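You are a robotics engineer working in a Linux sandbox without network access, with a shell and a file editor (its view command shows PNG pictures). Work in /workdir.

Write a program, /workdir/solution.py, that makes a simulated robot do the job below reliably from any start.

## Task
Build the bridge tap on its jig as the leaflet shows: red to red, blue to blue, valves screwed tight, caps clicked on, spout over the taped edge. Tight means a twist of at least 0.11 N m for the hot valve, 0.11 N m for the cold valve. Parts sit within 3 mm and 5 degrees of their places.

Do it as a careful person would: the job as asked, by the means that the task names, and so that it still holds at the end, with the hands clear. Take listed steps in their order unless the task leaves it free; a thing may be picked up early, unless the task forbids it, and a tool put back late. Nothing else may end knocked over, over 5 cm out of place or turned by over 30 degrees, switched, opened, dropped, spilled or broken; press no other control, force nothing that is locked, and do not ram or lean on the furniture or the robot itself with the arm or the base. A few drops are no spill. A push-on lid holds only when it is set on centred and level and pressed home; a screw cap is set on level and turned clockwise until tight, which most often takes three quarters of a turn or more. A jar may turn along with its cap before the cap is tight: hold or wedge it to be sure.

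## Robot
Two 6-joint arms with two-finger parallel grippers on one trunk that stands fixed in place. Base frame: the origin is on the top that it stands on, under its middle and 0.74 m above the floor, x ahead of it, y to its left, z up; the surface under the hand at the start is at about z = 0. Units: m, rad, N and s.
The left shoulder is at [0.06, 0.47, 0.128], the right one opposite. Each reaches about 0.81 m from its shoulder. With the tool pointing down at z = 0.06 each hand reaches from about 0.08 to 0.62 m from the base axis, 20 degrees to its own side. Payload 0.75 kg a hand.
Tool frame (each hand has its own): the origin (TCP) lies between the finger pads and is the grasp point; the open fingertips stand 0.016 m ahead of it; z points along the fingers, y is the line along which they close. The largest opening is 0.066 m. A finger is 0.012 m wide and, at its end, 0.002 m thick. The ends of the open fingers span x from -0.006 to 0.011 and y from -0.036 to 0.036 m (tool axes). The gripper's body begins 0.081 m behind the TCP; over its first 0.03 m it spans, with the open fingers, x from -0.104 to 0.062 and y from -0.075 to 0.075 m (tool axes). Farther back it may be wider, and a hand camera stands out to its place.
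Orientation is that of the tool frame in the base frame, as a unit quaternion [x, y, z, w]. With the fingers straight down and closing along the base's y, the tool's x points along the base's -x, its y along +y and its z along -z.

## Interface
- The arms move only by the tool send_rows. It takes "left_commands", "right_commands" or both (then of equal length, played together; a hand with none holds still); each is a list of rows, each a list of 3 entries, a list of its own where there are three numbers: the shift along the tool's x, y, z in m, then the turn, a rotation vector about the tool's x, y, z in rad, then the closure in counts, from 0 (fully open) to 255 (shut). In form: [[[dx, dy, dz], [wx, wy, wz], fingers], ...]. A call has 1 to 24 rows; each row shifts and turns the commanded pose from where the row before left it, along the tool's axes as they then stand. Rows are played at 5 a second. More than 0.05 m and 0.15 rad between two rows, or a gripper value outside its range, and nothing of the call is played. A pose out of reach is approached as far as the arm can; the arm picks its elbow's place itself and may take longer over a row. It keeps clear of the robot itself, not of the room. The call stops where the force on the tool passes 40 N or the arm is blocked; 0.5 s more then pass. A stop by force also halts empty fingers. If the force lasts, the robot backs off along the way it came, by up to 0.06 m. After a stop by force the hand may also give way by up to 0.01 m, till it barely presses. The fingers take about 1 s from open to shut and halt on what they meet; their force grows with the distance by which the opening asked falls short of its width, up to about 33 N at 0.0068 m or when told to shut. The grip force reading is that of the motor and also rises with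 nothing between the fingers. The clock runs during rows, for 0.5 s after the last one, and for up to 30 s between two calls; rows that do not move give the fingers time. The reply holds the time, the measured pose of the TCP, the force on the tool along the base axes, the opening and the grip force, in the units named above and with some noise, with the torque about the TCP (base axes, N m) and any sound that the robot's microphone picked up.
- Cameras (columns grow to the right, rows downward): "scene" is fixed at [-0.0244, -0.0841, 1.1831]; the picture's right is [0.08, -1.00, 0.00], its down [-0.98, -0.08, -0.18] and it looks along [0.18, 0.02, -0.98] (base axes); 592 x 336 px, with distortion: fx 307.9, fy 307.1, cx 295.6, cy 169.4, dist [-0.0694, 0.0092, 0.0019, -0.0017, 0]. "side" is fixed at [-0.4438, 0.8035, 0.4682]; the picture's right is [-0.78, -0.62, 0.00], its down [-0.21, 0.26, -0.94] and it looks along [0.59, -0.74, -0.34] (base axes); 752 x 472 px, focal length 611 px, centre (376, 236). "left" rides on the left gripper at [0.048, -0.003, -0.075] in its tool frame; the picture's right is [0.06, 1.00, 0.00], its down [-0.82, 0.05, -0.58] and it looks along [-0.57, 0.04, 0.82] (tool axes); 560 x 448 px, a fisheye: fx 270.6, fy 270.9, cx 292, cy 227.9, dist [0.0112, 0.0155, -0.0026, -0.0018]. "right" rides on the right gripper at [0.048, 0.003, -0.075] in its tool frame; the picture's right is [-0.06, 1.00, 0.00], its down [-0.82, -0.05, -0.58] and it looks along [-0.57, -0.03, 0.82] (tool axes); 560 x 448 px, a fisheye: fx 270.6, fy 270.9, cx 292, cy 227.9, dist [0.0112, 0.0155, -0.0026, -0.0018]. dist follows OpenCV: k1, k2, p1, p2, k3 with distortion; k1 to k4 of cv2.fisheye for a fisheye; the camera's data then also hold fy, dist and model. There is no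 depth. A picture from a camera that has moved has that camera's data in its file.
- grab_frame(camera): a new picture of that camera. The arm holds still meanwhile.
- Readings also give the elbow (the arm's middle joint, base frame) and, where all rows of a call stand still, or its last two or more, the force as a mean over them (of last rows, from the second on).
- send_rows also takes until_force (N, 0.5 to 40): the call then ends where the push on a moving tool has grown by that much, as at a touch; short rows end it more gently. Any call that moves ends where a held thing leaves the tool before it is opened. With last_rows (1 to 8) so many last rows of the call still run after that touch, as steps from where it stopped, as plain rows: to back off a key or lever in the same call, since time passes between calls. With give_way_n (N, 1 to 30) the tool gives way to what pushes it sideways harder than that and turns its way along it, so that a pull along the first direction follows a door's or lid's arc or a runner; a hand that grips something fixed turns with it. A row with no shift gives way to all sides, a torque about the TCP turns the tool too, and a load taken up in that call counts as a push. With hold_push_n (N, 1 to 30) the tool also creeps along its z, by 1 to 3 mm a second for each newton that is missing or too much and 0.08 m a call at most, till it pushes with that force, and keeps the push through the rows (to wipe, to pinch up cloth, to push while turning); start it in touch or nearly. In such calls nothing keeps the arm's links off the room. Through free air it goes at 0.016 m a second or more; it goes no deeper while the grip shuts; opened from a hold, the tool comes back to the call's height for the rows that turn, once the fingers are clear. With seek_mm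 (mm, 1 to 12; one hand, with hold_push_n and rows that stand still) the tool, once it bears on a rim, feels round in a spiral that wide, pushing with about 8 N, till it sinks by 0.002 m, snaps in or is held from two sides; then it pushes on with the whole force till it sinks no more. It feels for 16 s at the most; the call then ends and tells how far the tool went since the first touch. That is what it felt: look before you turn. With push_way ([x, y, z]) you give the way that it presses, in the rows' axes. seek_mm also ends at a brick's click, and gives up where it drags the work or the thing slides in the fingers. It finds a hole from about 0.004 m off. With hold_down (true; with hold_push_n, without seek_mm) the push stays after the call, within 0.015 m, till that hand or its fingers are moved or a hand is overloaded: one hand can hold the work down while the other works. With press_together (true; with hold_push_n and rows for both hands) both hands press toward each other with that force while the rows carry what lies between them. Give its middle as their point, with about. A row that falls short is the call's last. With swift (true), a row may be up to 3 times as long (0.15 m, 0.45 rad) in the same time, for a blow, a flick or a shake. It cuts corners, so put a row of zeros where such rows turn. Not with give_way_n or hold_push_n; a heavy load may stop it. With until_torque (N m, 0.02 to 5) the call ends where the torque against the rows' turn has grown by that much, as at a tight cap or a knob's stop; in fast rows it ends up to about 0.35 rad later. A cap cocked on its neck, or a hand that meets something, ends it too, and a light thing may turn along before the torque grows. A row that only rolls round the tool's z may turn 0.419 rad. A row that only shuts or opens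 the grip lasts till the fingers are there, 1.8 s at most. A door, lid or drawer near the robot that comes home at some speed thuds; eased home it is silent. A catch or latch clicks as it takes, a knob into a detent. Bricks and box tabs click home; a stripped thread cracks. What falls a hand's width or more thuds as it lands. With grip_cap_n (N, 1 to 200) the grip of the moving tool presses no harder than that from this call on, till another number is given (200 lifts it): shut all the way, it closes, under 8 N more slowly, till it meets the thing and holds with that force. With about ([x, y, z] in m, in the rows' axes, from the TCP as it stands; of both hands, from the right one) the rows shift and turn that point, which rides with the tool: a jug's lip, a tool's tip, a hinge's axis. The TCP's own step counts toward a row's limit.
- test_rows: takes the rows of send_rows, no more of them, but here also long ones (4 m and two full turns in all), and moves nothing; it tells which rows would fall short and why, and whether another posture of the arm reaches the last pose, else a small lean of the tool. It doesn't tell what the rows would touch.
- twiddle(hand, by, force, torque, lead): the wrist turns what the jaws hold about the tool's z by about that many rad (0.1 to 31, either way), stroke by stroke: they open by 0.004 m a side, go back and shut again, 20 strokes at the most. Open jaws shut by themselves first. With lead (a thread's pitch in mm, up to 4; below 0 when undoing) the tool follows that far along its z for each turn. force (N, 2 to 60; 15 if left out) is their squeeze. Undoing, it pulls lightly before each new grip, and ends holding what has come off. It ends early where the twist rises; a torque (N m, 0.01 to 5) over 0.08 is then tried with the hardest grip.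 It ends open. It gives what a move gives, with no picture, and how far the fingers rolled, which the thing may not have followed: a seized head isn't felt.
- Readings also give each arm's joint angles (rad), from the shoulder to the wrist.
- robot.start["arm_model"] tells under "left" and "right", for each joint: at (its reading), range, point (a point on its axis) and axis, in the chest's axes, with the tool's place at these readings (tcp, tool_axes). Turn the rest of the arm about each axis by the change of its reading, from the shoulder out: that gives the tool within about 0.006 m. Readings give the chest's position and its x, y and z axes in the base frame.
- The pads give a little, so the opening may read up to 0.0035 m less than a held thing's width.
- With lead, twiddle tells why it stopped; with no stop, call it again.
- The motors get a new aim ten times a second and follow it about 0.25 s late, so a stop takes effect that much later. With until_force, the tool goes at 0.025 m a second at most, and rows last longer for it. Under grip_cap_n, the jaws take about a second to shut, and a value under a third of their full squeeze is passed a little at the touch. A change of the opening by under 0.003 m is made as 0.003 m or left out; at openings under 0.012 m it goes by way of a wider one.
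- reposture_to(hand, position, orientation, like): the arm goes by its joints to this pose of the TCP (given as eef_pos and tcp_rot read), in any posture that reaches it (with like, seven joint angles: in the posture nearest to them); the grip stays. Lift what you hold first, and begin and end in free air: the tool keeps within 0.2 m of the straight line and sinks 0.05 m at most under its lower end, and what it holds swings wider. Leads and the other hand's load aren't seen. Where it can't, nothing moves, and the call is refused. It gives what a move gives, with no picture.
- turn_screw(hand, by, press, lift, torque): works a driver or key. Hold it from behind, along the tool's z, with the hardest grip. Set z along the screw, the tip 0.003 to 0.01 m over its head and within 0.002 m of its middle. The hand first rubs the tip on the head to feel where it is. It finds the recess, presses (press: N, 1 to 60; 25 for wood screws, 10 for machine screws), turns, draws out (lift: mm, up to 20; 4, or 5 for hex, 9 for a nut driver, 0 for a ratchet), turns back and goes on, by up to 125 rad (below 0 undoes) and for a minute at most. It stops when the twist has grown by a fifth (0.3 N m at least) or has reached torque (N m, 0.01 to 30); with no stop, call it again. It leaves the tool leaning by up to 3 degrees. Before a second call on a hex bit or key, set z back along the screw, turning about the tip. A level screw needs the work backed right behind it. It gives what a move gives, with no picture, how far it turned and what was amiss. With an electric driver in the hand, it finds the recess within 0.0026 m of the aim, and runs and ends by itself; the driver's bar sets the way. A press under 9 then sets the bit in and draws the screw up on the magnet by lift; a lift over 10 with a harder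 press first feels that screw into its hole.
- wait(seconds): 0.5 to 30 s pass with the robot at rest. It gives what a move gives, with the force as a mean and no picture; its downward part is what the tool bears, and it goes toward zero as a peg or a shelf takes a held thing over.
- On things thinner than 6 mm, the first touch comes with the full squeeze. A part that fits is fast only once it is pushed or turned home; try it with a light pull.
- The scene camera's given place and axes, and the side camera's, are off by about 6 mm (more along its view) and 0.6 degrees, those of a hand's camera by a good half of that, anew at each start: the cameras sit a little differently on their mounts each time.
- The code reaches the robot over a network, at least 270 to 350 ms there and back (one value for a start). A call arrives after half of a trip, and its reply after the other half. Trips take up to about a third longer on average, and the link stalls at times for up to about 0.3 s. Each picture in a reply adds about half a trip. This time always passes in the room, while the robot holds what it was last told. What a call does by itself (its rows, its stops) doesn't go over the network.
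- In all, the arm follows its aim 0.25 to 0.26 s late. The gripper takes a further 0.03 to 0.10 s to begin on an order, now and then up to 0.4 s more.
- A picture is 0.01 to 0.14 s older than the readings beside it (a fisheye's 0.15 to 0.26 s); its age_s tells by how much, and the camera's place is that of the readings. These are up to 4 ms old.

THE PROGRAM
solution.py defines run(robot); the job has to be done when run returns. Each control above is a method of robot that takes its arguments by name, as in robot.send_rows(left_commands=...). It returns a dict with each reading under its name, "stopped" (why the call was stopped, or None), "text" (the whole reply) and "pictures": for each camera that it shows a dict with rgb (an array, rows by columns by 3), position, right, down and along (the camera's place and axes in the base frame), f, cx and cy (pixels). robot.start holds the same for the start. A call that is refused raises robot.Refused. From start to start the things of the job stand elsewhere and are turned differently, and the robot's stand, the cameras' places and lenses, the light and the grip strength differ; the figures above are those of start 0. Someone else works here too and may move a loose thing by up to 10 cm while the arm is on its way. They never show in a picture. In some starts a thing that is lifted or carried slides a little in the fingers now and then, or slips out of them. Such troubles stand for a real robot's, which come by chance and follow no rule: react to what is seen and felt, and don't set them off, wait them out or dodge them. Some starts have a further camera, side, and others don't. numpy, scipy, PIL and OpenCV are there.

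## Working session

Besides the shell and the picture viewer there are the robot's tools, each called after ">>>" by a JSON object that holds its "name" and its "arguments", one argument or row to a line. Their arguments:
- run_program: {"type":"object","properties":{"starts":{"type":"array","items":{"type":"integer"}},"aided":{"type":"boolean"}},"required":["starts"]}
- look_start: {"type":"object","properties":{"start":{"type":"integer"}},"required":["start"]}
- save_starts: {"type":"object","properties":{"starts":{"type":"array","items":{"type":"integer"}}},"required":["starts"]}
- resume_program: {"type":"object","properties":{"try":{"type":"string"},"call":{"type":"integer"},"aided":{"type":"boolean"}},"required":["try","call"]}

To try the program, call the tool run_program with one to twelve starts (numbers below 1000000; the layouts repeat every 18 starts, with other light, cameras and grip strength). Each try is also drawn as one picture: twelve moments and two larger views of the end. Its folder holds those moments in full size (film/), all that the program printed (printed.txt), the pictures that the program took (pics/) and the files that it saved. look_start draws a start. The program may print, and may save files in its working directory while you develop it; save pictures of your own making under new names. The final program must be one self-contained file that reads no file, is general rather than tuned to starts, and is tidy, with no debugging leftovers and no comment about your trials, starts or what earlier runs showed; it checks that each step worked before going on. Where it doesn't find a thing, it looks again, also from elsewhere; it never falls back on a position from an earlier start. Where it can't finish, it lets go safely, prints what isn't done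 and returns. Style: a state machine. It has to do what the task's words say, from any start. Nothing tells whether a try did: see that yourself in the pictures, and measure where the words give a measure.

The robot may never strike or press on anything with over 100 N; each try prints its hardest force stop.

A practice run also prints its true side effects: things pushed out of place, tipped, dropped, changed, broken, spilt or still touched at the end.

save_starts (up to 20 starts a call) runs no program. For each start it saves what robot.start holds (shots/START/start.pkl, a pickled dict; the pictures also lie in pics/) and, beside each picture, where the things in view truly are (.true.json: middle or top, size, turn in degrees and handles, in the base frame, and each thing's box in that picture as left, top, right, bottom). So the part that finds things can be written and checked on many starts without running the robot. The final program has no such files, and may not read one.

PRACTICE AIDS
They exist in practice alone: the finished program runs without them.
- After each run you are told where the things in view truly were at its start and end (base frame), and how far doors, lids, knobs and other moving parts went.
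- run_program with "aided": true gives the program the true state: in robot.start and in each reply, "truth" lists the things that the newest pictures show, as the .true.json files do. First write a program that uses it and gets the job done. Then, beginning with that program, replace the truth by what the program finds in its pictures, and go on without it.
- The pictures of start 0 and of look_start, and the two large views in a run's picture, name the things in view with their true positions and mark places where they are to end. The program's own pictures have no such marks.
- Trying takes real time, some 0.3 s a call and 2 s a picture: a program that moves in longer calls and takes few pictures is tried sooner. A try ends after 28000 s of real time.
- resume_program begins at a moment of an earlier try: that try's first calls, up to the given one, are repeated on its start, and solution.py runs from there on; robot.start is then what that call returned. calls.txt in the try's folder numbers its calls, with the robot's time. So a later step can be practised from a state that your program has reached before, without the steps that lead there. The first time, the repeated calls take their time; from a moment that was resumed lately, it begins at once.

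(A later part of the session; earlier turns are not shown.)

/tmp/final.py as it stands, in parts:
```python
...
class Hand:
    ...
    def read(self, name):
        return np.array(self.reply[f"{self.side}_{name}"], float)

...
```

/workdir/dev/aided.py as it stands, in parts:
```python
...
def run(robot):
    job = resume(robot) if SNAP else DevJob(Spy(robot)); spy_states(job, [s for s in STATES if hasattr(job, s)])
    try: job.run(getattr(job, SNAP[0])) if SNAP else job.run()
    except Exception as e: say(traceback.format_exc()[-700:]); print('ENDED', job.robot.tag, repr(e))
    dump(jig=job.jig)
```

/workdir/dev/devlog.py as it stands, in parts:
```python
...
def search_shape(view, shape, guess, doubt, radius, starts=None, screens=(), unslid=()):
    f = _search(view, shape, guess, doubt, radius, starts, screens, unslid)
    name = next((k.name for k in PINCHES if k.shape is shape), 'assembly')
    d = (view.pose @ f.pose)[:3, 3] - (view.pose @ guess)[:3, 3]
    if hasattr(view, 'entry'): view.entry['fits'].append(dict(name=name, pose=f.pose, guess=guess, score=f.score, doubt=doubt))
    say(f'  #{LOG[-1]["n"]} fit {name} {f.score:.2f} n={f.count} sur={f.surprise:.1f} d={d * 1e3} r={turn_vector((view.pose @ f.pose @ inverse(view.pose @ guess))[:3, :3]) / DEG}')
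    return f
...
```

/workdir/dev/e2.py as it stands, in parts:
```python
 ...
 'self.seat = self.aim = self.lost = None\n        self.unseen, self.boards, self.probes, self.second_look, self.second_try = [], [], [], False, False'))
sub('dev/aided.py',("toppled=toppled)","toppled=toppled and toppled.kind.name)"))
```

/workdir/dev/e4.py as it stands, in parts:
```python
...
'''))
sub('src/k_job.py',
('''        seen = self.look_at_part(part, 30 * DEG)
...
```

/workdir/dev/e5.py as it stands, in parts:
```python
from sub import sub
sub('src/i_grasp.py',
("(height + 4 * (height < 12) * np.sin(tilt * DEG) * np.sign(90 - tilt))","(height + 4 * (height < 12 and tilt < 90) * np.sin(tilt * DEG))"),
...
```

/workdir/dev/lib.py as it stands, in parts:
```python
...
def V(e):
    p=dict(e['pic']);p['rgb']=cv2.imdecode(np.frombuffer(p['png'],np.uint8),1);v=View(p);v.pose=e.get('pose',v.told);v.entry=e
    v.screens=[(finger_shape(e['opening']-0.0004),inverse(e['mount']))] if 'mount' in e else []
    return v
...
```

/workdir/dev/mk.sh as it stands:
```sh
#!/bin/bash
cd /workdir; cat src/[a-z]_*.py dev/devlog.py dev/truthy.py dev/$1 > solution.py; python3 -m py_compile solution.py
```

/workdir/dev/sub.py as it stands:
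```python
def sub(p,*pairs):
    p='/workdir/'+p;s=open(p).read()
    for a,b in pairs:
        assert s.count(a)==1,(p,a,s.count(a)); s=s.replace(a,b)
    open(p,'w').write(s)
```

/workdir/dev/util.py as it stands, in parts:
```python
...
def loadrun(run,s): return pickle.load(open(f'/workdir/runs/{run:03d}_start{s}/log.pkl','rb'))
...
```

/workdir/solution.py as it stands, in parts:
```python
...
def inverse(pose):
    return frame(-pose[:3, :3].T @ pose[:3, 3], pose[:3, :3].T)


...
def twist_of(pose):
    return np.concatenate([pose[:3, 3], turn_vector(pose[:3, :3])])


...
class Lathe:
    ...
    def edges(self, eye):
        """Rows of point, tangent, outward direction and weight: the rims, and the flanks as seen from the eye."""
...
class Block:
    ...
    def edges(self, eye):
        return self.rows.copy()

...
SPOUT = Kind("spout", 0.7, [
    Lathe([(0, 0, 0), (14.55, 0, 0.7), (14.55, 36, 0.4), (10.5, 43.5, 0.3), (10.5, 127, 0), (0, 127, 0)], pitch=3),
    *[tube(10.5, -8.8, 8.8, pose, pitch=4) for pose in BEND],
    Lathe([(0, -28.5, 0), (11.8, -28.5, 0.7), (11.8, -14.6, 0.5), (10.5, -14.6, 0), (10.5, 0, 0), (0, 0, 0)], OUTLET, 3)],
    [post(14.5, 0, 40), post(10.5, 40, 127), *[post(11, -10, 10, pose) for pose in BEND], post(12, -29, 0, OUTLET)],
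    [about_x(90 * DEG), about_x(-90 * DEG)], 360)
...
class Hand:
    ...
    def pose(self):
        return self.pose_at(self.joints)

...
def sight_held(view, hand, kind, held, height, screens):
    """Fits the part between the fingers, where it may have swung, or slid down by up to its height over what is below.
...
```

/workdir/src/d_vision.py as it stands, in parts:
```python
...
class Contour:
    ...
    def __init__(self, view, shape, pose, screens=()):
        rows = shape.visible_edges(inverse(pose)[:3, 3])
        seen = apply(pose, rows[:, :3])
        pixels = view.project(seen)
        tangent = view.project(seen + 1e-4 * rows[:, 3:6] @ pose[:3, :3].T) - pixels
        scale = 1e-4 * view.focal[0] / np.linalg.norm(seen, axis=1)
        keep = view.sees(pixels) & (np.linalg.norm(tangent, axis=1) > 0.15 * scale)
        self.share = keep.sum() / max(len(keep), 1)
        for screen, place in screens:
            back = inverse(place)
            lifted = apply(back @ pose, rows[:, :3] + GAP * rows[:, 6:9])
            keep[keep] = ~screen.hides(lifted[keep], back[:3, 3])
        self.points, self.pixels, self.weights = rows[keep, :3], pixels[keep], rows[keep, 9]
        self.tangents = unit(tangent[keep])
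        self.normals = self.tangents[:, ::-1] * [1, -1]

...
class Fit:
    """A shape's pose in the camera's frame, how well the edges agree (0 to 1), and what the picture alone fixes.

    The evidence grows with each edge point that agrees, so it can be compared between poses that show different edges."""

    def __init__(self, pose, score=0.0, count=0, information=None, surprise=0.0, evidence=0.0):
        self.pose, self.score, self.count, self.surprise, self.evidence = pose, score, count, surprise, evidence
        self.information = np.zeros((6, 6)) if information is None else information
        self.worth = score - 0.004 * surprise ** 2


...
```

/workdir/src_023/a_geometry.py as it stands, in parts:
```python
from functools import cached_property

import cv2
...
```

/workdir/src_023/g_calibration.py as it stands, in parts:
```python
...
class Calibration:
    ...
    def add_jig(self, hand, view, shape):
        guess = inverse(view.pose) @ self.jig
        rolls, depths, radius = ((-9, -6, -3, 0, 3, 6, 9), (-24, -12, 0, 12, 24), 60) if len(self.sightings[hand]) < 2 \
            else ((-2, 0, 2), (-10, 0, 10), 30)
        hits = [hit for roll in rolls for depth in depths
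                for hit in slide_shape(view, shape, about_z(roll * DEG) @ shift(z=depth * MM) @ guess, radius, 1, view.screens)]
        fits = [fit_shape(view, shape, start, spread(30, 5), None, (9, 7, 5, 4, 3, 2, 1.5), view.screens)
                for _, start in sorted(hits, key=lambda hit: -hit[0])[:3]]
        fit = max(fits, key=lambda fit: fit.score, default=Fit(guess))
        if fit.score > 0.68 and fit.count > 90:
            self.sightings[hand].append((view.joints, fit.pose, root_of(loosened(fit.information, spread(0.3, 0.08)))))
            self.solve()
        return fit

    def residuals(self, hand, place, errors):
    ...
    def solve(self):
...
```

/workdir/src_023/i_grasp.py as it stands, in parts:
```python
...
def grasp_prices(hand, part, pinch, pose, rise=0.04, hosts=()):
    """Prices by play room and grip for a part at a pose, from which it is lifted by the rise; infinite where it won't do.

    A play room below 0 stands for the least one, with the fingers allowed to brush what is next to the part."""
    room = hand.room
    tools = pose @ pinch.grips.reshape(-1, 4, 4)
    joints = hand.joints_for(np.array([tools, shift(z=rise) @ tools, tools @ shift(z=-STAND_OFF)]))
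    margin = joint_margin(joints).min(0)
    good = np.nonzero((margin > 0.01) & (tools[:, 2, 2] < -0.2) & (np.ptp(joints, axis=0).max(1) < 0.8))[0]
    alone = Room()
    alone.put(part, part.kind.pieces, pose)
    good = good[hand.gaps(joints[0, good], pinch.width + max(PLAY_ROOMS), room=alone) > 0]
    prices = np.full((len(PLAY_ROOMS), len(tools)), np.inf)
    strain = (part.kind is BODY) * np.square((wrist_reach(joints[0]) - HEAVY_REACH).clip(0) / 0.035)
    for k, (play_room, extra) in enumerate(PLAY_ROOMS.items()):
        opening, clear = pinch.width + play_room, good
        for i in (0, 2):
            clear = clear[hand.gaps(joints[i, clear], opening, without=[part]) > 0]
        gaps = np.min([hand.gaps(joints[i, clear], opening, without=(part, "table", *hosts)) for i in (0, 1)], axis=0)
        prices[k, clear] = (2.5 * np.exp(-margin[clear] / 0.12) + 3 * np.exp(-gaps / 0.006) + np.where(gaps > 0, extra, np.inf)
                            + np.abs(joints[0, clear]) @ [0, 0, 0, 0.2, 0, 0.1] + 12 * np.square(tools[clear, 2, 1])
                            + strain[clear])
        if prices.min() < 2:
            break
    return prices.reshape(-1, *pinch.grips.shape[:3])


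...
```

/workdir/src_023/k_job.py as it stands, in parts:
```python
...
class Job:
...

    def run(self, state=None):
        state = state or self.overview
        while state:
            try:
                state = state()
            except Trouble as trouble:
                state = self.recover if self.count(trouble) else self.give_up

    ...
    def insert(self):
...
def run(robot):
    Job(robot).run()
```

```bash
cd /workdir && python3 - <<'E'
import sys;sys.path.insert(0,'dev')
from sub import sub
sub('src/k_job.py',('''    def run(self, state=None):
        state = state or self.overview
''','''    def run(self):
        state = self.overview
'''))
sub('src/g_calibration.py',('''            self.solve()
        return fit
''','''            self.solve()
'''))
sub('src/a_geometry.py',('''from functools import cached_property
''','''"""Builds the bridge tap on its jig, in the order of the leaflet.

Things are found and measured by fitting the edges of their shapes to the pictures. The arms are calibrated on the jig.
The job itself is the state machine in the class Job, at the end of this file.
"""
from functools import cached_property
'''))
sub('dev/aided.py',('''    try: job.run(getattr(job, SNAP[0])) if SNAP else job.run()
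''','''    if SNAP:
        first, overview = getattr(job, SNAP[0]), job.overview
        def once(): job.overview = overview; return first
        job.overview = once
    try: job.run()
'''))
E
cat src/[a-z]_*.py > /tmp/final.py; python3 - <<'E'
import ast
s=open('/tmp/final.py').read();t=ast.parse(s)
st={n.attr for n in ast.walk(t) if isinstance(n,ast.Attribute) and isinstance(n.ctx,ast.Store)}
ld={n.attr for n in ast.walk(t) if isinstance(n,ast.Attribute) and isinstance(n.ctx,ast.Load)}
print('attrs never read',st-ld)
for f in ast.walk(t):
    if isinstance(f,ast.FunctionDef):
        L={n.id for n in ast.walk(f) if isinstance(n,ast.Name) and isinstance(n.ctx,ast.Load)}
        S={n.id for n in ast.walk(f) if isinstance(n,ast.Name) and isinstance(n.ctx,ast.Store)}|{a.arg for a in f.args.args}
        u=S-L-{'_','self'}
        if u: print(f.name,'unused',u)
meth={m.name for c in t.body if isinstance(c,ast.ClassDef) for m in c.body if isinstance(m,ast.FunctionDef)}
print('methods never used',meth-ld)
top={n.name for n in t.body if isinstance(n,(ast.FunctionDef,ast.ClassDef))}|{x.id for n in t.body if isinstance(n,ast.Assign) for g in n.targets for x in ast.walk(g) if isinstance(x,ast.Name)}
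print('top never used',top-{n.id for n in ast.walk(t) if isinstance(n,ast.Name) and isinstance(n.ctx,ast.Load)})
E
grep -n "open(\|truth\|pickle\|import \|print(" /tmp/final.py; grep -n "#" /tmp/final.py | cut -c1-140
```

```text
attrs never read {'surprise', 'share'}
grasp_prices unused {'room'}
edges unused {'eye'}
methods never used {'__init__'}
top never used {'run'}
6:from functools import cached_property
8:import cv2
9:import numpy as np
10:from scipy.spatial import ConvexHull
11:from scipy.spatial.transform import Rotation
1394:def in_the_open(room, points, eyes, without):
1413:              + 3 * ~in_the_open(hand.room, point, eyes[good], without))
1424:    clear[clear] = in_the_open(room, spots[clear] + 0.01 * UP, eye, without)
1563:        print(f"{self.step.name}: {trouble}")
2121:        print("Not done: " + ", ".join(step.name for step in self.steps if not step.done))
2129:            print(trouble)
2137:                print(trouble)
18:# ---------------------------------------------------------------- rigid motions
117:# ---------------------------------------------------------------- solids and their visible edges
269:# ---------------------------------------------------------------- the things of the job (mm)
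450:# ---------------------------------------------------------------- pictures, and fitting shapes to them
650:# ---------------------------------------------------------------- the arm's geometry and the room
771:# ---------------------------------------------------------------- one hand: calibration, moving, looking
1050:# ---------------------------------------------------------------- calibration on the jig
1120:# ---------------------------------------------------------------- measuring a part whose place is roughly known
1188:# ---------------------------------------------------------------- choosing a hand, a grasp and a way
1356:# ---------------------------------------------------------------- finding things whose place is not known
1523:# ---------------------------------------------------------------- the job, as a state machine
1567:    # ---- what is known
1621:    # ---- moving the hands
1651:    # ---- states: getting to know the table
1747:    # ---- states: fetching a part
1865:    # ---- states: putting a part on
2065:    # ---- states: after a trouble, and at the end
```

```bash
cd /workdir && python3 - <<'E'
import sys;sys.path.insert(0,'dev')
from sub import sub
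sub('src/d_vision.py',('''        self.share = keep.sum() / max(len(keep), 1)
''',''),('''        self.pose, self.score, self.count, self.surprise, self.evidence = pose, score, count, surprise, evidence
''','''        self.pose, self.score, self.count, self.evidence = pose, score, count, evidence
'''),('''    The evidence grows with each edge point that agrees, so it can be compared between poses that show different edges."""
''','''    The evidence grows with each edge point that agrees, so it can be compared between poses that show different edges.
    The worth is the score less a little for the surprise, which is how far the pose lies from the guess."""
'''))
sub('src/i_grasp.py',('''    room = hand.room
    tools =''','''    tools ='''))
sub('dev/devlog.py',('{f.surprise:.1f}','{((f.score - f.worth) / 0.004) ** 0.5:.1f}'))
E
dev/mk.sh aided.py; cd dev; (timeout 300 python3 fake.py 5 > /tmp/f5.txt 2>&1 &) ; timeout 300 python3 fake.py 0; sleep 5; cat /tmp/f5.txt; python3 - <<'E'
from lib import *
L=loadrun(23,104)['log'];e={e['n']:e for e in L}[514];v=V(e);f0=e['fits'][0]
class H: mount=e['mount'];pose=v.pose@inverse(e['mount'])
t=time.process_time();held,fit=sight_held(v,H,SPOUT,e['mount']@f0['guess'],0.05,[]);print(fit.score,twist_of(inverse(f0['guess'])@fit.pose)*[1e3,1e3,1e3,57,57,57],time.process_time()-t)
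E
cd ..; cat src/[a-z]_*.py > solution.py; python3 -m py_compile solution.py && wc solution.py; rm -rf src_024; cp -r src src_024; cp solution.py solution_024.py
```

```text
cpu 22
cpu 22
0.6730874174932896 [ 0.233  1.085 -0.427  0.688 -0.617 -0.365] 0.45595133599999993
  2140  13451 107110 solution.py
```

>>> {"name": "run_program", "arguments": {
  "starts": [110,112,114,117,118,123,122,111,116,108,125,121]
}}

```text
start 110: the program ran to its end; ended at 1309 s after 613 calls; force stops 0; side effects: none; picture: runs/024_start110/film.png
truly, at the start (base frame, m): tap body middle [0.299, 0.418, 0.061], turned 7.0 degrees; base flange middle [0.149, 0.098, 0.008], turned 16.0 degrees; valve shroud middle [0.393, 0.205, 0.012], turned -146.0 degrees; cross handle middle [0.328, -0.259, 0.008], turned 163.0 degrees; base flange middle [0.228, 0.306, 0.008], turned 111.0 degrees; valve shroud middle [0.473, 0.037, 0.012], turned -166.0 degrees; cross handle middle [0.181, -0.323, 0.008], turned 11.0 degrees; bearing ring middle [0.053, -0.069, 0.005], turned 114.0 degrees; swan-neck spout middle [0.482, -0.342, 0.116], turned -100.0 degrees; hot valve middle [0.476, -0.048, 0.01], turned -101.0 degrees; red index cap middle [0.238, 0.014, 0.007], turned -167.0 degrees; cold valve middle [0.236, -0.092, 0.01], turned -114.0 degrees; blue index cap middle [0.199, -0.246, 0.007], turned -78.0 degrees; parts board middle [0.51, -0.291, 0.025], turned -100.0 degrees; leaflet middle [0.637, 0.172, 0.133], turned -98.0 degrees
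truly, at the end (base frame, m): tap body middle [0.34, 0.0, 0.107], turned -90.0 degrees; base flange middle [0.34, -0.09, 0.038], turned -14.0 degrees; valve shroud middle [0.34, 0.09, 0.153], turned -130.0 degrees; cross handle middle [0.34, 0.09, 0.172], turned -90.0 degrees; base flange middle [0.34, 0.09, 0.038], turned 111.0 degrees; valve shroud middle [0.34, -0.09, 0.153], turned 163.0 degrees; cross handle middle [0.34, -0.09, 0.172], turned -90.0 degrees; bearing ring middle [0.34, 0.0, 0.136], turned 70.0 degrees; swan-neck spout middle [0.284, -0.002, 0.235], turned -88.0 degrees; hot valve middle [0.34, 0.09, 0.156], turned -152.0 degrees; red index cap middle [0.34, 0.09, 0.187], turned -164.0 degrees; cold valve middle [0.34, -0.09, 0.156], turned 107.0 degrees; blue index cap middle [0.34, -0.09, 0.187], turned -93.0 degrees; parts board middle [0.51, -0.291, 0.025], turned -100.0 degrees

start 112: the program ran to its end; ended at 1421 s after 639 calls; force stops 0; side effects: none; picture: runs/024_start112/film.png
truly, at the start (base frame, m): tap body middle [0.305, 0.384, 0.061], turned -97.0 degrees; base flange middle [-0.018, 0.186, 0.008], turned -119.0 degrees; valve shroud middle [0.143, -0.003, 0.012], turned -143.0 degrees; cross handle middle [0.221, -0.193, 0.008], turned 163.0 degrees; base flange middle [0.411, 0.173, 0.008], turned 45.0 degrees; valve shroud middle [0.084, 0.118, 0.012], turned 130.0 degrees; cross handle middle [0.211, -0.318, 0.008], turned -24.0 degrees; bearing ring middle [0.403, 0.271, 0.005], turned 90.0 degrees; swan-neck spout middle [0.382, -0.29, 0.116], turned -94.0 degrees; hot valve middle [0.52, -0.307, 0.01], turned -166.0 degrees; red index cap middle [0.445, 0.024, 0.007], turned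 -148.0 degrees; cold valve middle [0.403, -0.065, 0.01], turned 111.0 degrees; blue index cap middle [0.046, -0.087, 0.007], turned -146.0 degrees; parts board middle [0.404, -0.236, 0.025], turned -94.0 degrees; leaflet middle [0.583, 0.193, 0.133], turned -90.0 degrees; mug middle [0.65, -0.55, 0.048], turned -160.0 degrees
truly, at the end (base frame, m): tap body middle [0.29, 0.05, 0.107], turned -90.0 degrees; base flange middle [0.29, 0.14, 0.038], turned -75.0 degrees; valve shroud middle [0.29, -0.04, 0.153], turned -159.0 degrees; cross handle middle [0.29, 0.14, 0.172], turned 180.0 degrees; base flange middle [0.29, -0.04, 0.038], turned -1.0 degrees; valve shroud middle [0.29, 0.139, 0.153], turned 161.0 degrees; cross handle middle [0.29, -0.04, 0.172], turned 90.0 degrees; bearing ring middle [0.29, 0.05, 0.136], turned 60.0 degrees; swan-neck spout middle [0.233, 0.049, 0.235], turned -89.0 degrees; hot valve middle [0.29, 0.14, 0.156], turned -165.0 degrees; red index cap middle [0.29, 0.14, 0.187], turned -166.0 degrees; cold valve middle [0.29, -0.04, 0.156], turned 167.0 degrees; blue index cap middle [0.29, -0.04, 0.187], turned -161.0 degrees; parts board middle [0.403, -0.236, 0.025], turned -94.0 degrees

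start 114: the program ran to its end; ended at 2588 s after 957 calls; force stops 0; side effects: none; picture: runs/024_start114/film.png
truly, at the start (base frame, m): tap body middle [0.29, 0.417, 0.061], turned 169.0 degrees; base flange middle [0.402, 0.248, 0.008], turned 144.0 degrees; valve shroud middle [0.229, 0.303, 0.012], turned 107.0 degrees; cross handle middle [0.166, -0.157, 0.008], turned 166.0 degrees; base flange middle [0.429, 0.084, 0.008], turned 83.0 degrees; valve shroud middle [0.169, 0.009, 0.012], turned 103.0 degrees; cross handle middle [0.375, -0.409, 0.008], turned -106.0 degrees; bearing ring middle [0.17, -0.06, 0.005], turned -23.0 degrees; swan-neck spout middle [0.382, -0.299, 0.116], turned -92.0 degrees; hot valve middle [0.417, -0.011, 0.01], turned 169.0 degrees; red index cap middle [0.152, -0.313, 0.007], turned -133.0 degrees; cold valve middle [0.27, -0.327, 0.01], turned 64.0 degrees; blue index cap middle [0.164, 0.111, 0.007], turned 140.0 degrees; parts board middle [0.402, -0.244, 0.025], turned -92.0 degrees; leaflet middle [0.604, -0.015, 0.133], turned -91.0 degrees
truly, at the end (base frame, m): tap body middle [0.29, 0.05, 0.107], turned -90.0 degrees; base flange middle [0.29, 0.14, 0.038], turned 100.0 degrees; valve shroud middle [0.29, 0.14, 0.153], turned 92.0 degrees; cross handle middle [0.166, -0.157, 0.008], turned 166.0 degrees; base flange middle [0.29, -0.04, 0.038], turned 56.0 degrees; valve shroud middle [0.111, 0.065, 0.015], turned 137.0 degrees; cross handle middle [0.375, -0.409, 0.008], turned -106.0 degrees; bearing ring middle [0.17, -0.06, 0.005], turned -23.0 degrees; swan-neck spout middle [0.382, -0.299, 0.116], turned -92.0 degrees; hot valve middle [0.29, 0.14, 0.156], turned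 59.0 degrees; red index cap middle [0.152, -0.313, 0.007], turned -133.0 degrees; cold valve middle [0.29, -0.04, 0.156], turned 5.0 degrees; blue index cap middle [0.163, 0.114, 0.007], turned 144.0 degrees; parts board middle [0.402, -0.244, 0.025], turned -92.0 degrees
base flange (blue): the part is not between the fingers
base flange (blue): the left arm did not arrive (stopped in row 6 (left hand): the held thing left the tool; the commanded pose is now the measured one)
base flange (blue): the part is not where it was
valve shroud (blue): the right arm did not arrive (stopped in row 10 (right hand): the held thing left the tool; the commanded pose is now the measured one)
valve shroud (blue): the part is not where it was
valve shroud (blue): no hand can bring the valve shroud to its place
valve shroud (blue): the part is not to be seen
valve shroud (blue): the part is not to be seen
valve shroud (blue): the part is not to be seen
valve shroud (blue): the part is not to be seen
Not done: valve shroud (blue), cross handle (red), cross handle (blue), index cap (red), index cap (blue), bearing ring, spout

start 117: the program ran to its end; ended at 1265 s after 632 calls; force stops 0; side effects: none; picture: runs/024_start117/film.png
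truly, at the start (base frame, m): tap body middle [0.312, 0.455, 0.061], turned -85.0 degrees; base flange middle [0.091, 0.061, 0.008], turned 21.0 degrees; valve shroud middle [0.353, 0.188, 0.012], turned 109.0 degrees; cross handle middle [0.457, -0.05, 0.008], turned 100.0 degrees; base flange middle [0.451, 0.166, 0.008], turned -58.0 degrees; valve shroud middle [0.189, 0.036, 0.012], turned 102.0 degrees; cross handle middle [0.153, -0.058, 0.008], turned 100.0 degrees; bearing ring middle [0.484, 0.083, 0.005], turned -82.0 degrees; swan-neck spout middle [0.391, -0.324, 0.116], turned -86.0 degrees; hot valve middle [0.425, -0.488, 0.01], turned -107.0 degrees; red index cap middle [0.274, -0.331, 0.007], turned 141.0 degrees; cold valve middle [0.095, -0.141, 0.01], turned -55.0 degrees; blue index cap middle [0.164, 0.088, 0.007], turned 56.0 degrees; parts board middle [0.405, -0.268, 0.025], turned -86.0 degrees; leaflet middle [0.653, -0.043, 0.133], turned -91.0 degrees
truly, at the end (base frame, m): tap body middle [0.34, 0.0, 0.107], turned -90.0 degrees; base flange middle [0.34, -0.09, 0.038], turned 20.0 degrees; valve shroud middle [0.339, 0.089, 0.153], turned -10.0 degrees; cross handle middle [0.339, 0.09, 0.172], turned -179.0 degrees; base flange middle [0.34, 0.09, 0.038], turned -89.0 degrees; valve shroud middle [0.34, -0.09, 0.153], turned 86.0 degrees; cross handle middle [0.34, -0.09, 0.172], turned 90.0 degrees; bearing ring middle [0.34, 0.0, 0.136], turned -97.0 degrees; swan-neck spout middle [0.283, -0.001, 0.235], turned -89.0 degrees; hot valve middle [0.34, 0.09, 0.156], turned 148.0 degrees; red index cap middle [0.34, 0.09, 0.187], turned -93.0 degrees; cold valve middle [0.34, -0.09, 0.156], turned -127.0 degrees; blue index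 cap middle [0.34, -0.09, 0.187], turned 42.0 degrees; parts board middle [0.405, -0.268, 0.025], turned -86.0 degrees

start 118: the program ran to its end; ended at 1304 s after 619 calls; force stops 0; side effects: none; picture: runs/024_start118/film.png
truly, at the start (base frame, m): tap body middle [0.339, 0.333, 0.061], turned -169.0 degrees; base flange middle [0.444, 0.087, 0.008], turned -141.0 degrees; valve shroud middle [0.165, 0.036, 0.012], turned 16.0 degrees; cross handle middle [0.392, -0.002, 0.008], turned -93.0 degrees; base flange middle [0.106, 0.332, 0.008], turned 137.0 degrees; valve shroud middle [0.222, 0.426, 0.012], turned -169.0 degrees; cross handle middle [0.094, -0.256, 0.008], turned -99.0 degrees; bearing ring middle [0.444, 0.197, 0.005], turned -99.0 degrees; swan-neck spout middle [0.333, -0.289, 0.116], turned -92.0 degrees; hot valve middle [0.559, -0.201, 0.01], turned -98.0 degrees; red index cap middle [0.199, -0.233, 0.007], turned 115.0 degrees; cold valve middle [0.443, -0.088, 0.01], turned -156.0 degrees; blue index cap middle [0.141, -0.121, 0.007], turned 158.0 degrees; parts board middle [0.353, -0.235, 0.025], turned -92.0 degrees; leaflet middle [0.611, 0.085, 0.133], turned -91.0 degrees
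truly, at the end (base frame, m): tap body middle [0.29, 0.05, 0.107], turned -90.0 degrees; base flange middle [0.29, -0.04, 0.038], turned -17.0 degrees; valve shroud middle [0.29, -0.04, 0.153], turned 31.0 degrees; cross handle middle [0.29, 0.139, 0.172], turned 1.0 degrees; base flange middle [0.29, 0.14, 0.038], turned -175.0 degrees; valve shroud middle [0.29, 0.14, 0.153], turned 35.0 degrees; cross handle middle [0.29, -0.04, 0.172], turned 90.0 degrees; bearing ring middle [0.29, 0.05, 0.136], turned -114.0 degrees; swan-neck spout middle [0.233, 0.049, 0.235], turned -89.0 degrees; hot valve middle [0.29, 0.14, 0.156], turned -105.0 degrees; red index cap middle [0.29, 0.14, 0.187], turned 134.0 degrees; cold valve middle [0.29, -0.04, 0.156], turned -46.0 degrees; blue index cap middle [0.29, -0.04, 0.187], turned 137.0 degrees; parts board middle [0.352, -0.235, 0.025], turned -93.0 degrees
base flange (blue): the part is not where it was

start 123: the program ran to its end; ended at 1411 s after 619 calls; force stops 0; side effects: none; picture: runs/024_start123/film.png
truly, at the start (base frame, m): tap body middle [0.5, 0.407, 0.061], turned -66.0 degrees; base flange middle [0.443, -0.036, 0.008], turned -131.0 degrees; valve shroud middle [0.19, 0.018, 0.012], turned 40.0 degrees; cross handle middle [0.034, -0.216, 0.008], turned 152.0 degrees; base flange middle [0.221, 0.206, 0.008], turned -156.0 degrees; valve shroud middle [0.166, 0.11, 0.012], turned -60.0 degrees; cross handle middle [0.17, -0.242, 0.008], turned 152.0 degrees; bearing ring middle [0.441, -0.119, 0.005], turned -151.0 degrees; swan-neck spout middle [0.488, -0.343, 0.116], turned -86.0 degrees; hot valve middle [0.321, -0.238, 0.01], turned -95.0 degrees; red index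 cap middle [0.219, -0.098, 0.007], turned 162.0 degrees; cold valve middle [0.122, -0.143, 0.01], turned 50.0 degrees; blue index cap middle [0.148, -0.081, 0.007], turned 90.0 degrees; parts board middle [0.502, -0.287, 0.025], turned -86.0 degrees; leaflet middle [0.625, 0.052, 0.133], turned -80.0 degrees
truly, at the end (base frame, m): tap body middle [0.34, 0.0, 0.107], turned -90.0 degrees; base flange middle [0.34, -0.09, 0.038], turned -49.0 degrees; valve shroud middle [0.34, -0.09, 0.153], turned 24.0 degrees; cross handle middle [0.34, 0.089, 0.172], turned -180.0 degrees; base flange middle [0.34, 0.09, 0.038], turned -156.0 degrees; valve shroud middle [0.341, 0.089, 0.153], turned -44.0 degrees; cross handle middle [0.34, -0.09, 0.172], turned 89.0 degrees; bearing ring middle [0.34, 0.0, 0.136], turned -109.0 degrees; swan-neck spout middle [0.283, 0.0, 0.235], turned -90.0 degrees; hot valve middle [0.34, 0.09, 0.156], turned -151.0 degrees; red index cap middle [0.34, 0.09, 0.187], turned 165.0 degrees; cold valve middle [0.34, -0.09, 0.156], turned -59.0 degrees; blue index cap middle [0.34, -0.09, 0.187], turned 76.0 degrees; parts board middle [0.502, -0.287, 0.025], turned -86.0 degrees

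start 122: the program ran to its end; ended at 1110 s after 558 calls; force stops 0; side effects: none; picture: runs/024_start122/film.png
truly, at the start (base frame, m): tap body middle [0.435, 0.297, 0.061], turned -60.0 degrees; base flange middle [0.221, 0.158, 0.008], turned -86.0 degrees; valve shroud middle [0.225, 0.349, 0.012], turned 131.0 degrees; cross handle middle [0.206, -0.054, 0.008], turned -43.0 degrees; base flange middle [0.418, 0.46, 0.008], turned 129.0 degrees; valve shroud middle [0.061, 0.16, 0.012], turned 153.0 degrees; cross handle middle [0.473, 0.1, 0.008], turned -96.0 degrees; bearing ring middle [0.327, 0.379, 0.005], turned 151.0 degrees; swan-neck spout middle [0.41, -0.25, 0.116], turned -103.0 degrees; hot valve middle [0.486, -0.024, 0.01], turned -155.0 degrees; red index cap middle [0.3, -0.165, 0.007], turned -114.0 degrees; cold valve middle [0.134, -0.086, 0.01], turned -99.0 degrees; blue index cap middle [0.26, -0.35, 0.007], turned -157.0 degrees; parts board middle [0.44, -0.2, 0.025], turned -103.0 degrees; leaflet middle [0.644, 0.221, 0.133], turned -87.0 degrees
truly, at the end (base frame, m): tap body middle [0.34, 0.1, 0.107], turned -90.0 degrees; base flange middle [0.34, 0.01, 0.038], turned -131.0 degrees; valve shroud middle [0.34, 0.19, 0.153], turned -92.0 degrees; cross handle middle [0.34, 0.01, 0.172], turned -1.0 degrees; base flange middle [0.34, 0.19, 0.038], turned 54.0 degrees; valve shroud middle [0.34, 0.01, 0.153], turned -177.0 degrees; cross handle middle [0.34, 0.19, 0.172], turned -90.0 degrees; bearing ring middle [0.34, 0.1, 0.136], turned 105.0 degrees; swan-neck spout middle [0.283, 0.1, 0.235], turned -90.0 degrees; hot valve middle [0.34, 0.19, 0.156], turned -119.0 degrees; red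 index cap middle [0.34, 0.19, 0.187], turned -83.0 degrees; cold valve middle [0.34, 0.01, 0.156], turned 177.0 degrees; blue index cap middle [0.34, 0.01, 0.187], turned 167.0 degrees
index cap (blue): the part is not where it was

start 111: the program ran to its end; ended at 2582 s after 912 calls; force stops 1, the hardest at 40 N; side effects: none; picture: runs/024_start111/film.png
truly, at the start (base frame, m): tap body middle [0.163, 0.297, 0.061], turned 8.0 degrees; base flange middle [0.433, 0.072, 0.008], turned 41.0 degrees; valve shroud middle [0.293, 0.459, 0.012], turned 138.0 degrees; cross handle middle [0.245, -0.148, 0.008], turned 45.0 degrees; base flange middle [0.35, 0.369, 0.008], turned 18.0 degrees; valve shroud middle [0.091, 0.229, 0.012], turned 157.0 degrees; cross handle middle [0.059, -0.149, 0.008], turned 20.0 degrees; bearing ring middle [0.131, -0.007, 0.005], turned 8.0 degrees; swan-neck spout middle [0.36, -0.239, 0.116], turned -88.0 degrees; hot valve middle [0.119, 0.016, 0.011], turned 110.0 degrees; red index cap middle [0.175, -0.056, 0.007], turned -157.0 degrees; cold valve middle [0.565, -0.22, 0.01], turned 95.0 degrees; blue index cap middle [0.252, -0.306, 0.007], turned 144.0 degrees; parts board middle [0.376, -0.183, 0.025], turned -87.0 degrees; leaflet middle [0.599, 0.083, 0.133], turned -88.0 degrees; mug middle [0.65, -0.5, 0.048], turned -160.0 degrees
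truly, at the end (base frame, m): tap body middle [0.29, 0.1, 0.107], turned -90.0 degrees; base flange middle [0.29, 0.009, 0.038], turned 26.0 degrees; valve shroud middle [0.293, 0.459, 0.012], turned 138.0 degrees; cross handle middle [0.243, -0.149, 0.008], turned 45.0 degrees; base flange middle [0.29, 0.19, 0.038], turned -11.0 degrees; valve shroud middle [0.091, 0.229, 0.012], turned 157.0 degrees; cross handle middle [0.059, -0.149, 0.008], turned 20.0 degrees; bearing ring middle [0.131, -0.007, 0.005], turned 8.0 degrees; swan-neck spout middle [0.36, -0.239, 0.116], turned -88.0 degrees; hot valve middle [0.29, 0.19, 0.156], turned -147.0 degrees; red index cap middle [0.175, -0.056, 0.007], turned -157.0 degrees; cold valve middle [0.278, -0.139, 0.012], turned -60.0 degrees; blue index cap middle [0.252, -0.306, 0.007], turned 144.0 degrees
valve (blue): the left arm did not arrive (stopped in row 20 (left hand): the held thing left the tool; the commanded pose is now the measured one)
valve (blue): the part is not to be seen
valve (blue): the part is not to be seen
valve (blue): the part is not to be seen
valve (blue): the part is not to be seen
valve (blue): the fingers do not get round the part
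valve (blue): the part is not to be seen
Not done: valve (blue), valve shroud (red), valve shroud (blue), cross handle (red), cross handle (blue), index cap (red), index cap (blue), bearing ring, spout

start 116: the program ran to its end; ended at 1424 s after 660 calls; force stops 0; side effects: none; picture: runs/024_start116/film.png
truly, at the start (base frame, m): tap body middle [0.405, 0.318, 0.061], turned 81.0 degrees; base flange middle [0.304, 0.253, 0.008], turned 159.0 degrees; valve shroud middle [0.128, 0.035, 0.012], turned -178.0 degrees; cross handle middle [0.138, -0.222, 0.008], turned 78.0 degrees; base flange middle [0.146, 0.142, 0.008], turned -101.0 degrees; valve shroud middle [0.146, -0.026, 0.012], turned -153.0 degrees; cross handle middle [0.03, -0.264, 0.008], turned -163.0 degrees; bearing ring middle [0.123, -0.099, 0.005], turned 92.0 degrees; swan-neck spout middle [0.378, -0.392, 0.116], turned -89.0 degrees; hot valve middle [0.211, -0.092, 0.01], turned -98.0 degrees; red index cap middle [0.337, -0.195, 0.007], turned 11.0 degrees; cold valve middle [0.441, -0.172, 0.01], turned -136.0 degrees; blue index cap middle [0.207, -0.22, 0.007], turned 144.0 degrees; leaflet middle [0.594, -0.005, 0.133], turned -90.0 degrees; parts board middle [0.395, -0.337, 0.025], turned -89.0 degrees
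truly, at the end (base frame, m): tap body middle [0.29, 0.0, 0.107], turned -90.0 degrees; base flange middle [0.29, 0.09, 0.038], turned 144.0 degrees; valve shroud middle [0.29, 0.09, 0.153], turned -163.0 degrees; cross handle middle [0.29, 0.09, 0.172], turned -179.0 degrees; base flange middle [0.29, -0.09, 0.038], turned -115.0 degrees; valve shroud middle [0.291, -0.089, 0.153], turned -169.0 degrees; cross handle middle [0.29, -0.09, 0.172], turned -3.0 degrees; bearing ring middle [0.29, 0.0, 0.136], turned 77.0 degrees; swan-neck spout middle [0.233, -0.001, 0.235], turned -89.0 degrees; hot valve middle [0.29, 0.09, 0.156], turned 6.0 degrees; red index cap middle [0.29, 0.09, 0.187], turned -45.0 degrees; cold valve middle [0.29, -0.09, 0.156], turned 167.0 degrees; blue index cap middle [0.29, -0.09, 0.187], turned 121.0 degrees; parts board middle [0.396, -0.337, 0.025], turned -89.0 degrees

start 108: the program ran to its end; ended at 1143 s after 565 calls; force stops 0; side effects: none; picture: runs/024_start108/film.png
truly, at the start (base frame, m): tap body middle [0.386, 0.35, 0.061], turned -87.0 degrees; base flange middle [0.139, 0.264, 0.008], turned 154.0 degrees; valve shroud middle [0.065, 0.078, 0.012], turned 46.0 degrees; cross handle middle [0.169, -0.023, 0.008], turned 148.0 degrees; base flange middle [0.144, 0.162, 0.008], turned -130.0 degrees; valve shroud middle [0.416, 0.004, 0.012], turned -153.0 degrees; cross handle middle [0.035, -0.281, 0.008], turned -93.0 degrees; bearing ring middle [0.081, 0.352, 0.005], turned -122.0 degrees; swan-neck spout middle [0.23, -0.311, 0.116], turned -97.0 degrees; hot valve middle [0.408, -0.157, 0.01], turned 30.0 degrees; red index cap middle [0.455, -0.379, 0.007], turned -109.0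 degrees; cold valve middle [0.181, 0.065, 0.01], turned -98.0 degrees; blue index cap middle [0.427, 0.063, 0.007], turned -105.0 degrees; parts board middle [0.255, -0.259, 0.025], turned -97.0 degrees; leaflet middle [0.601, 0.118, 0.133], turned -88.0 degrees
truly, at the end (base frame, m): tap body middle [0.29, 0.05, 0.107], turned -90.0 degrees; base flange middle [0.29, 0.14, 0.038], turned 167.0 degrees; valve shroud middle [0.29, 0.139, 0.153], turned 76.0 degrees; cross handle middle [0.29, 0.14, 0.172], turned -179.0 degrees; base flange middle [0.29, -0.04, 0.038], turned -135.0 degrees; valve shroud middle [0.29, -0.041, 0.153], turned -169.0 degrees; cross handle middle [0.29, -0.04, 0.172], turned 0.0 degrees; bearing ring middle [0.29, 0.05, 0.136], turned 30.0 degrees; swan-neck spout middle [0.234, 0.047, 0.235], turned -87.0 degrees; hot valve middle [0.29, 0.14, 0.156], turned -137.0 degrees; red index cap middle [0.29, 0.14, 0.187], turned -36.0 degrees; cold valve middle [0.29, -0.04, 0.156], turned 133.0 degrees; blue index cap middle [0.29, -0.04, 0.187], turned -123.0 degrees; parts board middle [0.255, -0.259, 0.025], turned -98.0 degrees
valve shroud (blue): the part is not where it was

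start 125: the program ran to its end; ended at 1456 s after 655 calls; force stops 0; side effects: none; picture: runs/024_start125/film.png
truly, at the start (base frame, m): tap body middle [0.508, 0.344, 0.061], turned 10.0 degrees; base flange middle [0.347, 0.258, 0.008], turned 122.0 degrees; valve shroud middle [0.232, 0.075, 0.012], turned 16.0 degrees; cross handle middle [0.198, -0.174, 0.008], turned -6.0 degrees; base flange middle [0.237, 0.171, 0.008], turned -124.0 degrees; valve shroud middle [0.162, 0.116, 0.012], turned -120.0 degrees; cross handle middle [0.124, -0.342, 0.008], turned 114.0 degrees; bearing ring middle [0.448, 0.081, 0.005], turned -54.0 degrees; swan-neck spout middle [0.458, -0.351, 0.116], turned -124.0 degrees; hot valve middle [0.009, -0.117, 0.01], turned 28.0 degrees; red index cap middle [0.454, -0.101, 0.007], turned 140.0 degrees; cold valve middle [0.204, -0.04, 0.01], turned -42.0 degrees; blue index cap middle [0.351, -0.197, 0.007], turned 157.0 degrees; leaflet middle [0.638, 0.054, 0.133], turned -92.0 degrees; parts board middle [0.503, -0.315, 0.025], turned -124.0 degrees
truly, at the end (base frame, m): tap body middle [0.34, 0.0, 0.107], turned -90.0 degrees; base flange middle [0.34, 0.09, 0.038], turned 68.0 degrees; valve shroud middle [0.34, -0.09, 0.153], turned 17.0 degrees; cross handle middle [0.34, 0.089, 0.172], turned 90.0 degrees; base flange middle [0.34, -0.09, 0.038], turned 175.0 degrees; valve shroud middle [0.34, 0.089, 0.153], turned -121.0 degrees; cross handle middle [0.34, -0.09, 0.172], turned 0.0 degrees; bearing ring middle [0.34, 0.0, 0.136], turned -88.0 degrees; swan-neck spout middle [0.283, -0.001, 0.235], turned -90.0 degrees; hot valve middle [0.34, 0.09, 0.156], turned -115.0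 degrees; red index cap middle [0.34, 0.09, 0.187], turned 96.0 degrees; cold valve middle [0.34, -0.09, 0.156], turned 109.0 degrees; blue index cap middle [0.34, -0.09, 0.187], turned 156.0 degrees; parts board middle [0.503, -0.315, 0.025], turned -124.0 degrees
valve shroud (red): the part is not where it was
cross handle (blue): the part does not sit right

start 121: the program ran to its end; ended at 1183 s after 554 calls; force stops 0; side effects: none; picture: runs/024_start121/film.png
truly, at the start (base frame, m): tap body middle [0.387, 0.279, 0.061], turned 125.0 degrees; base flange middle [0.143, 0.351, 0.008], turned -33.0 degrees; valve shroud middle [0.226, 0.271, 0.012], turned -51.0 degrees; cross handle middle [0.44, -0.075, 0.008], turned 74.0 degrees; base flange middle [0.07, 0.126, 0.008], turned 133.0 degrees; valve shroud middle [0.173, 0.037, 0.012], turned 64.0 degrees; cross handle middle [0.222, -0.285, 0.008], turned 17.0 degrees; bearing ring middle [0.484, 0.038, 0.005], turned 153.0 degrees; swan-neck spout middle [0.487, -0.355, 0.116], turned -76.0 degrees; hot valve middle [0.505, -0.131, 0.01], turned -91.0 degrees; red index cap middle [0.244, -0.176, 0.007], turned 49.0 degrees; cold valve middle [0.176, -0.206, 0.01], turned 8.0 degrees; blue index cap middle [0.253, -0.074, 0.007], turned -48.0 degrees; parts board middle [0.491, -0.297, 0.025], turned -75.0 degrees; leaflet middle [0.635, 0.172, 0.133], turned -94.0 degrees
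truly, at the end (base frame, m): tap body middle [0.34, -0.001, 0.107], turned -90.0 degrees; base flange middle [0.34, 0.09, 0.038], turned 38.0 degrees; valve shroud middle [0.34, 0.09, 0.153], turned -66.0 degrees; cross handle middle [0.34, 0.089, 0.172], turned 90.0 degrees; base flange middle [0.34, -0.09, 0.038], turned 104.0 degrees; valve shroud middle [0.34, -0.091, 0.153], turned 49.0 degrees; cross handle middle [0.34, -0.09, 0.172], turned 0.0 degrees; bearing ring middle [0.34, -0.001, 0.136], turned 137.0 degrees; swan-neck spout middle [0.283, -0.001, 0.235], turned -89.0 degrees; hot valve middle [0.34, 0.089, 0.156], turned -148.0 degrees; red index cap middle [0.34, 0.089, 0.187], turned 129.0 degrees; cold valve middle [0.34, -0.091, 0.156], turned -60.0 degrees; blue index cap middle [0.34, -0.091, 0.187], turned -48.0 degrees; parts board middle [0.491, -0.298, 0.025], turned -76.0 degrees
```

```bash
cd /workdir; ls runs/024_start114 runs/024_start114/pics | head -30; ls runs/024_start114/pics | wc -l; ls runs/024_start114/pics | tail -5; sed -n 1,6p runs/024_start114/calls.txt | cut -c1-200; grep -n "left the tool\|stopped" runs/024_start114/calls.txt runs/024_start111/calls.txt | cut -c1-220
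```

```text
runs/024_start114:
calls.txt
film
film.png
pics
printed.txt
solution.py

runs/024_start114/pics:
000_left.json
000_left.png
000_right.json
000_right.png
000_scene.json
000_scene.png
000_side.json
000_side.png
005_scene.json
005_scene.png
008_left.json
008_left.png
010_left.json
010_left.png
013_left.json
013_left.png
015_left.json
015_left.png
018_left.json
018_left.png
020_left.json
484
993_left.png
995_left.json
995_left.png
998_right.json
998_right.png
1 5.2 s send_rows
2 10.4 s send_rows
3 10.8 s grab_frame
4 24.9 s send_rows
5 25.3 s grab_frame
6 29.4 s send_rows
```

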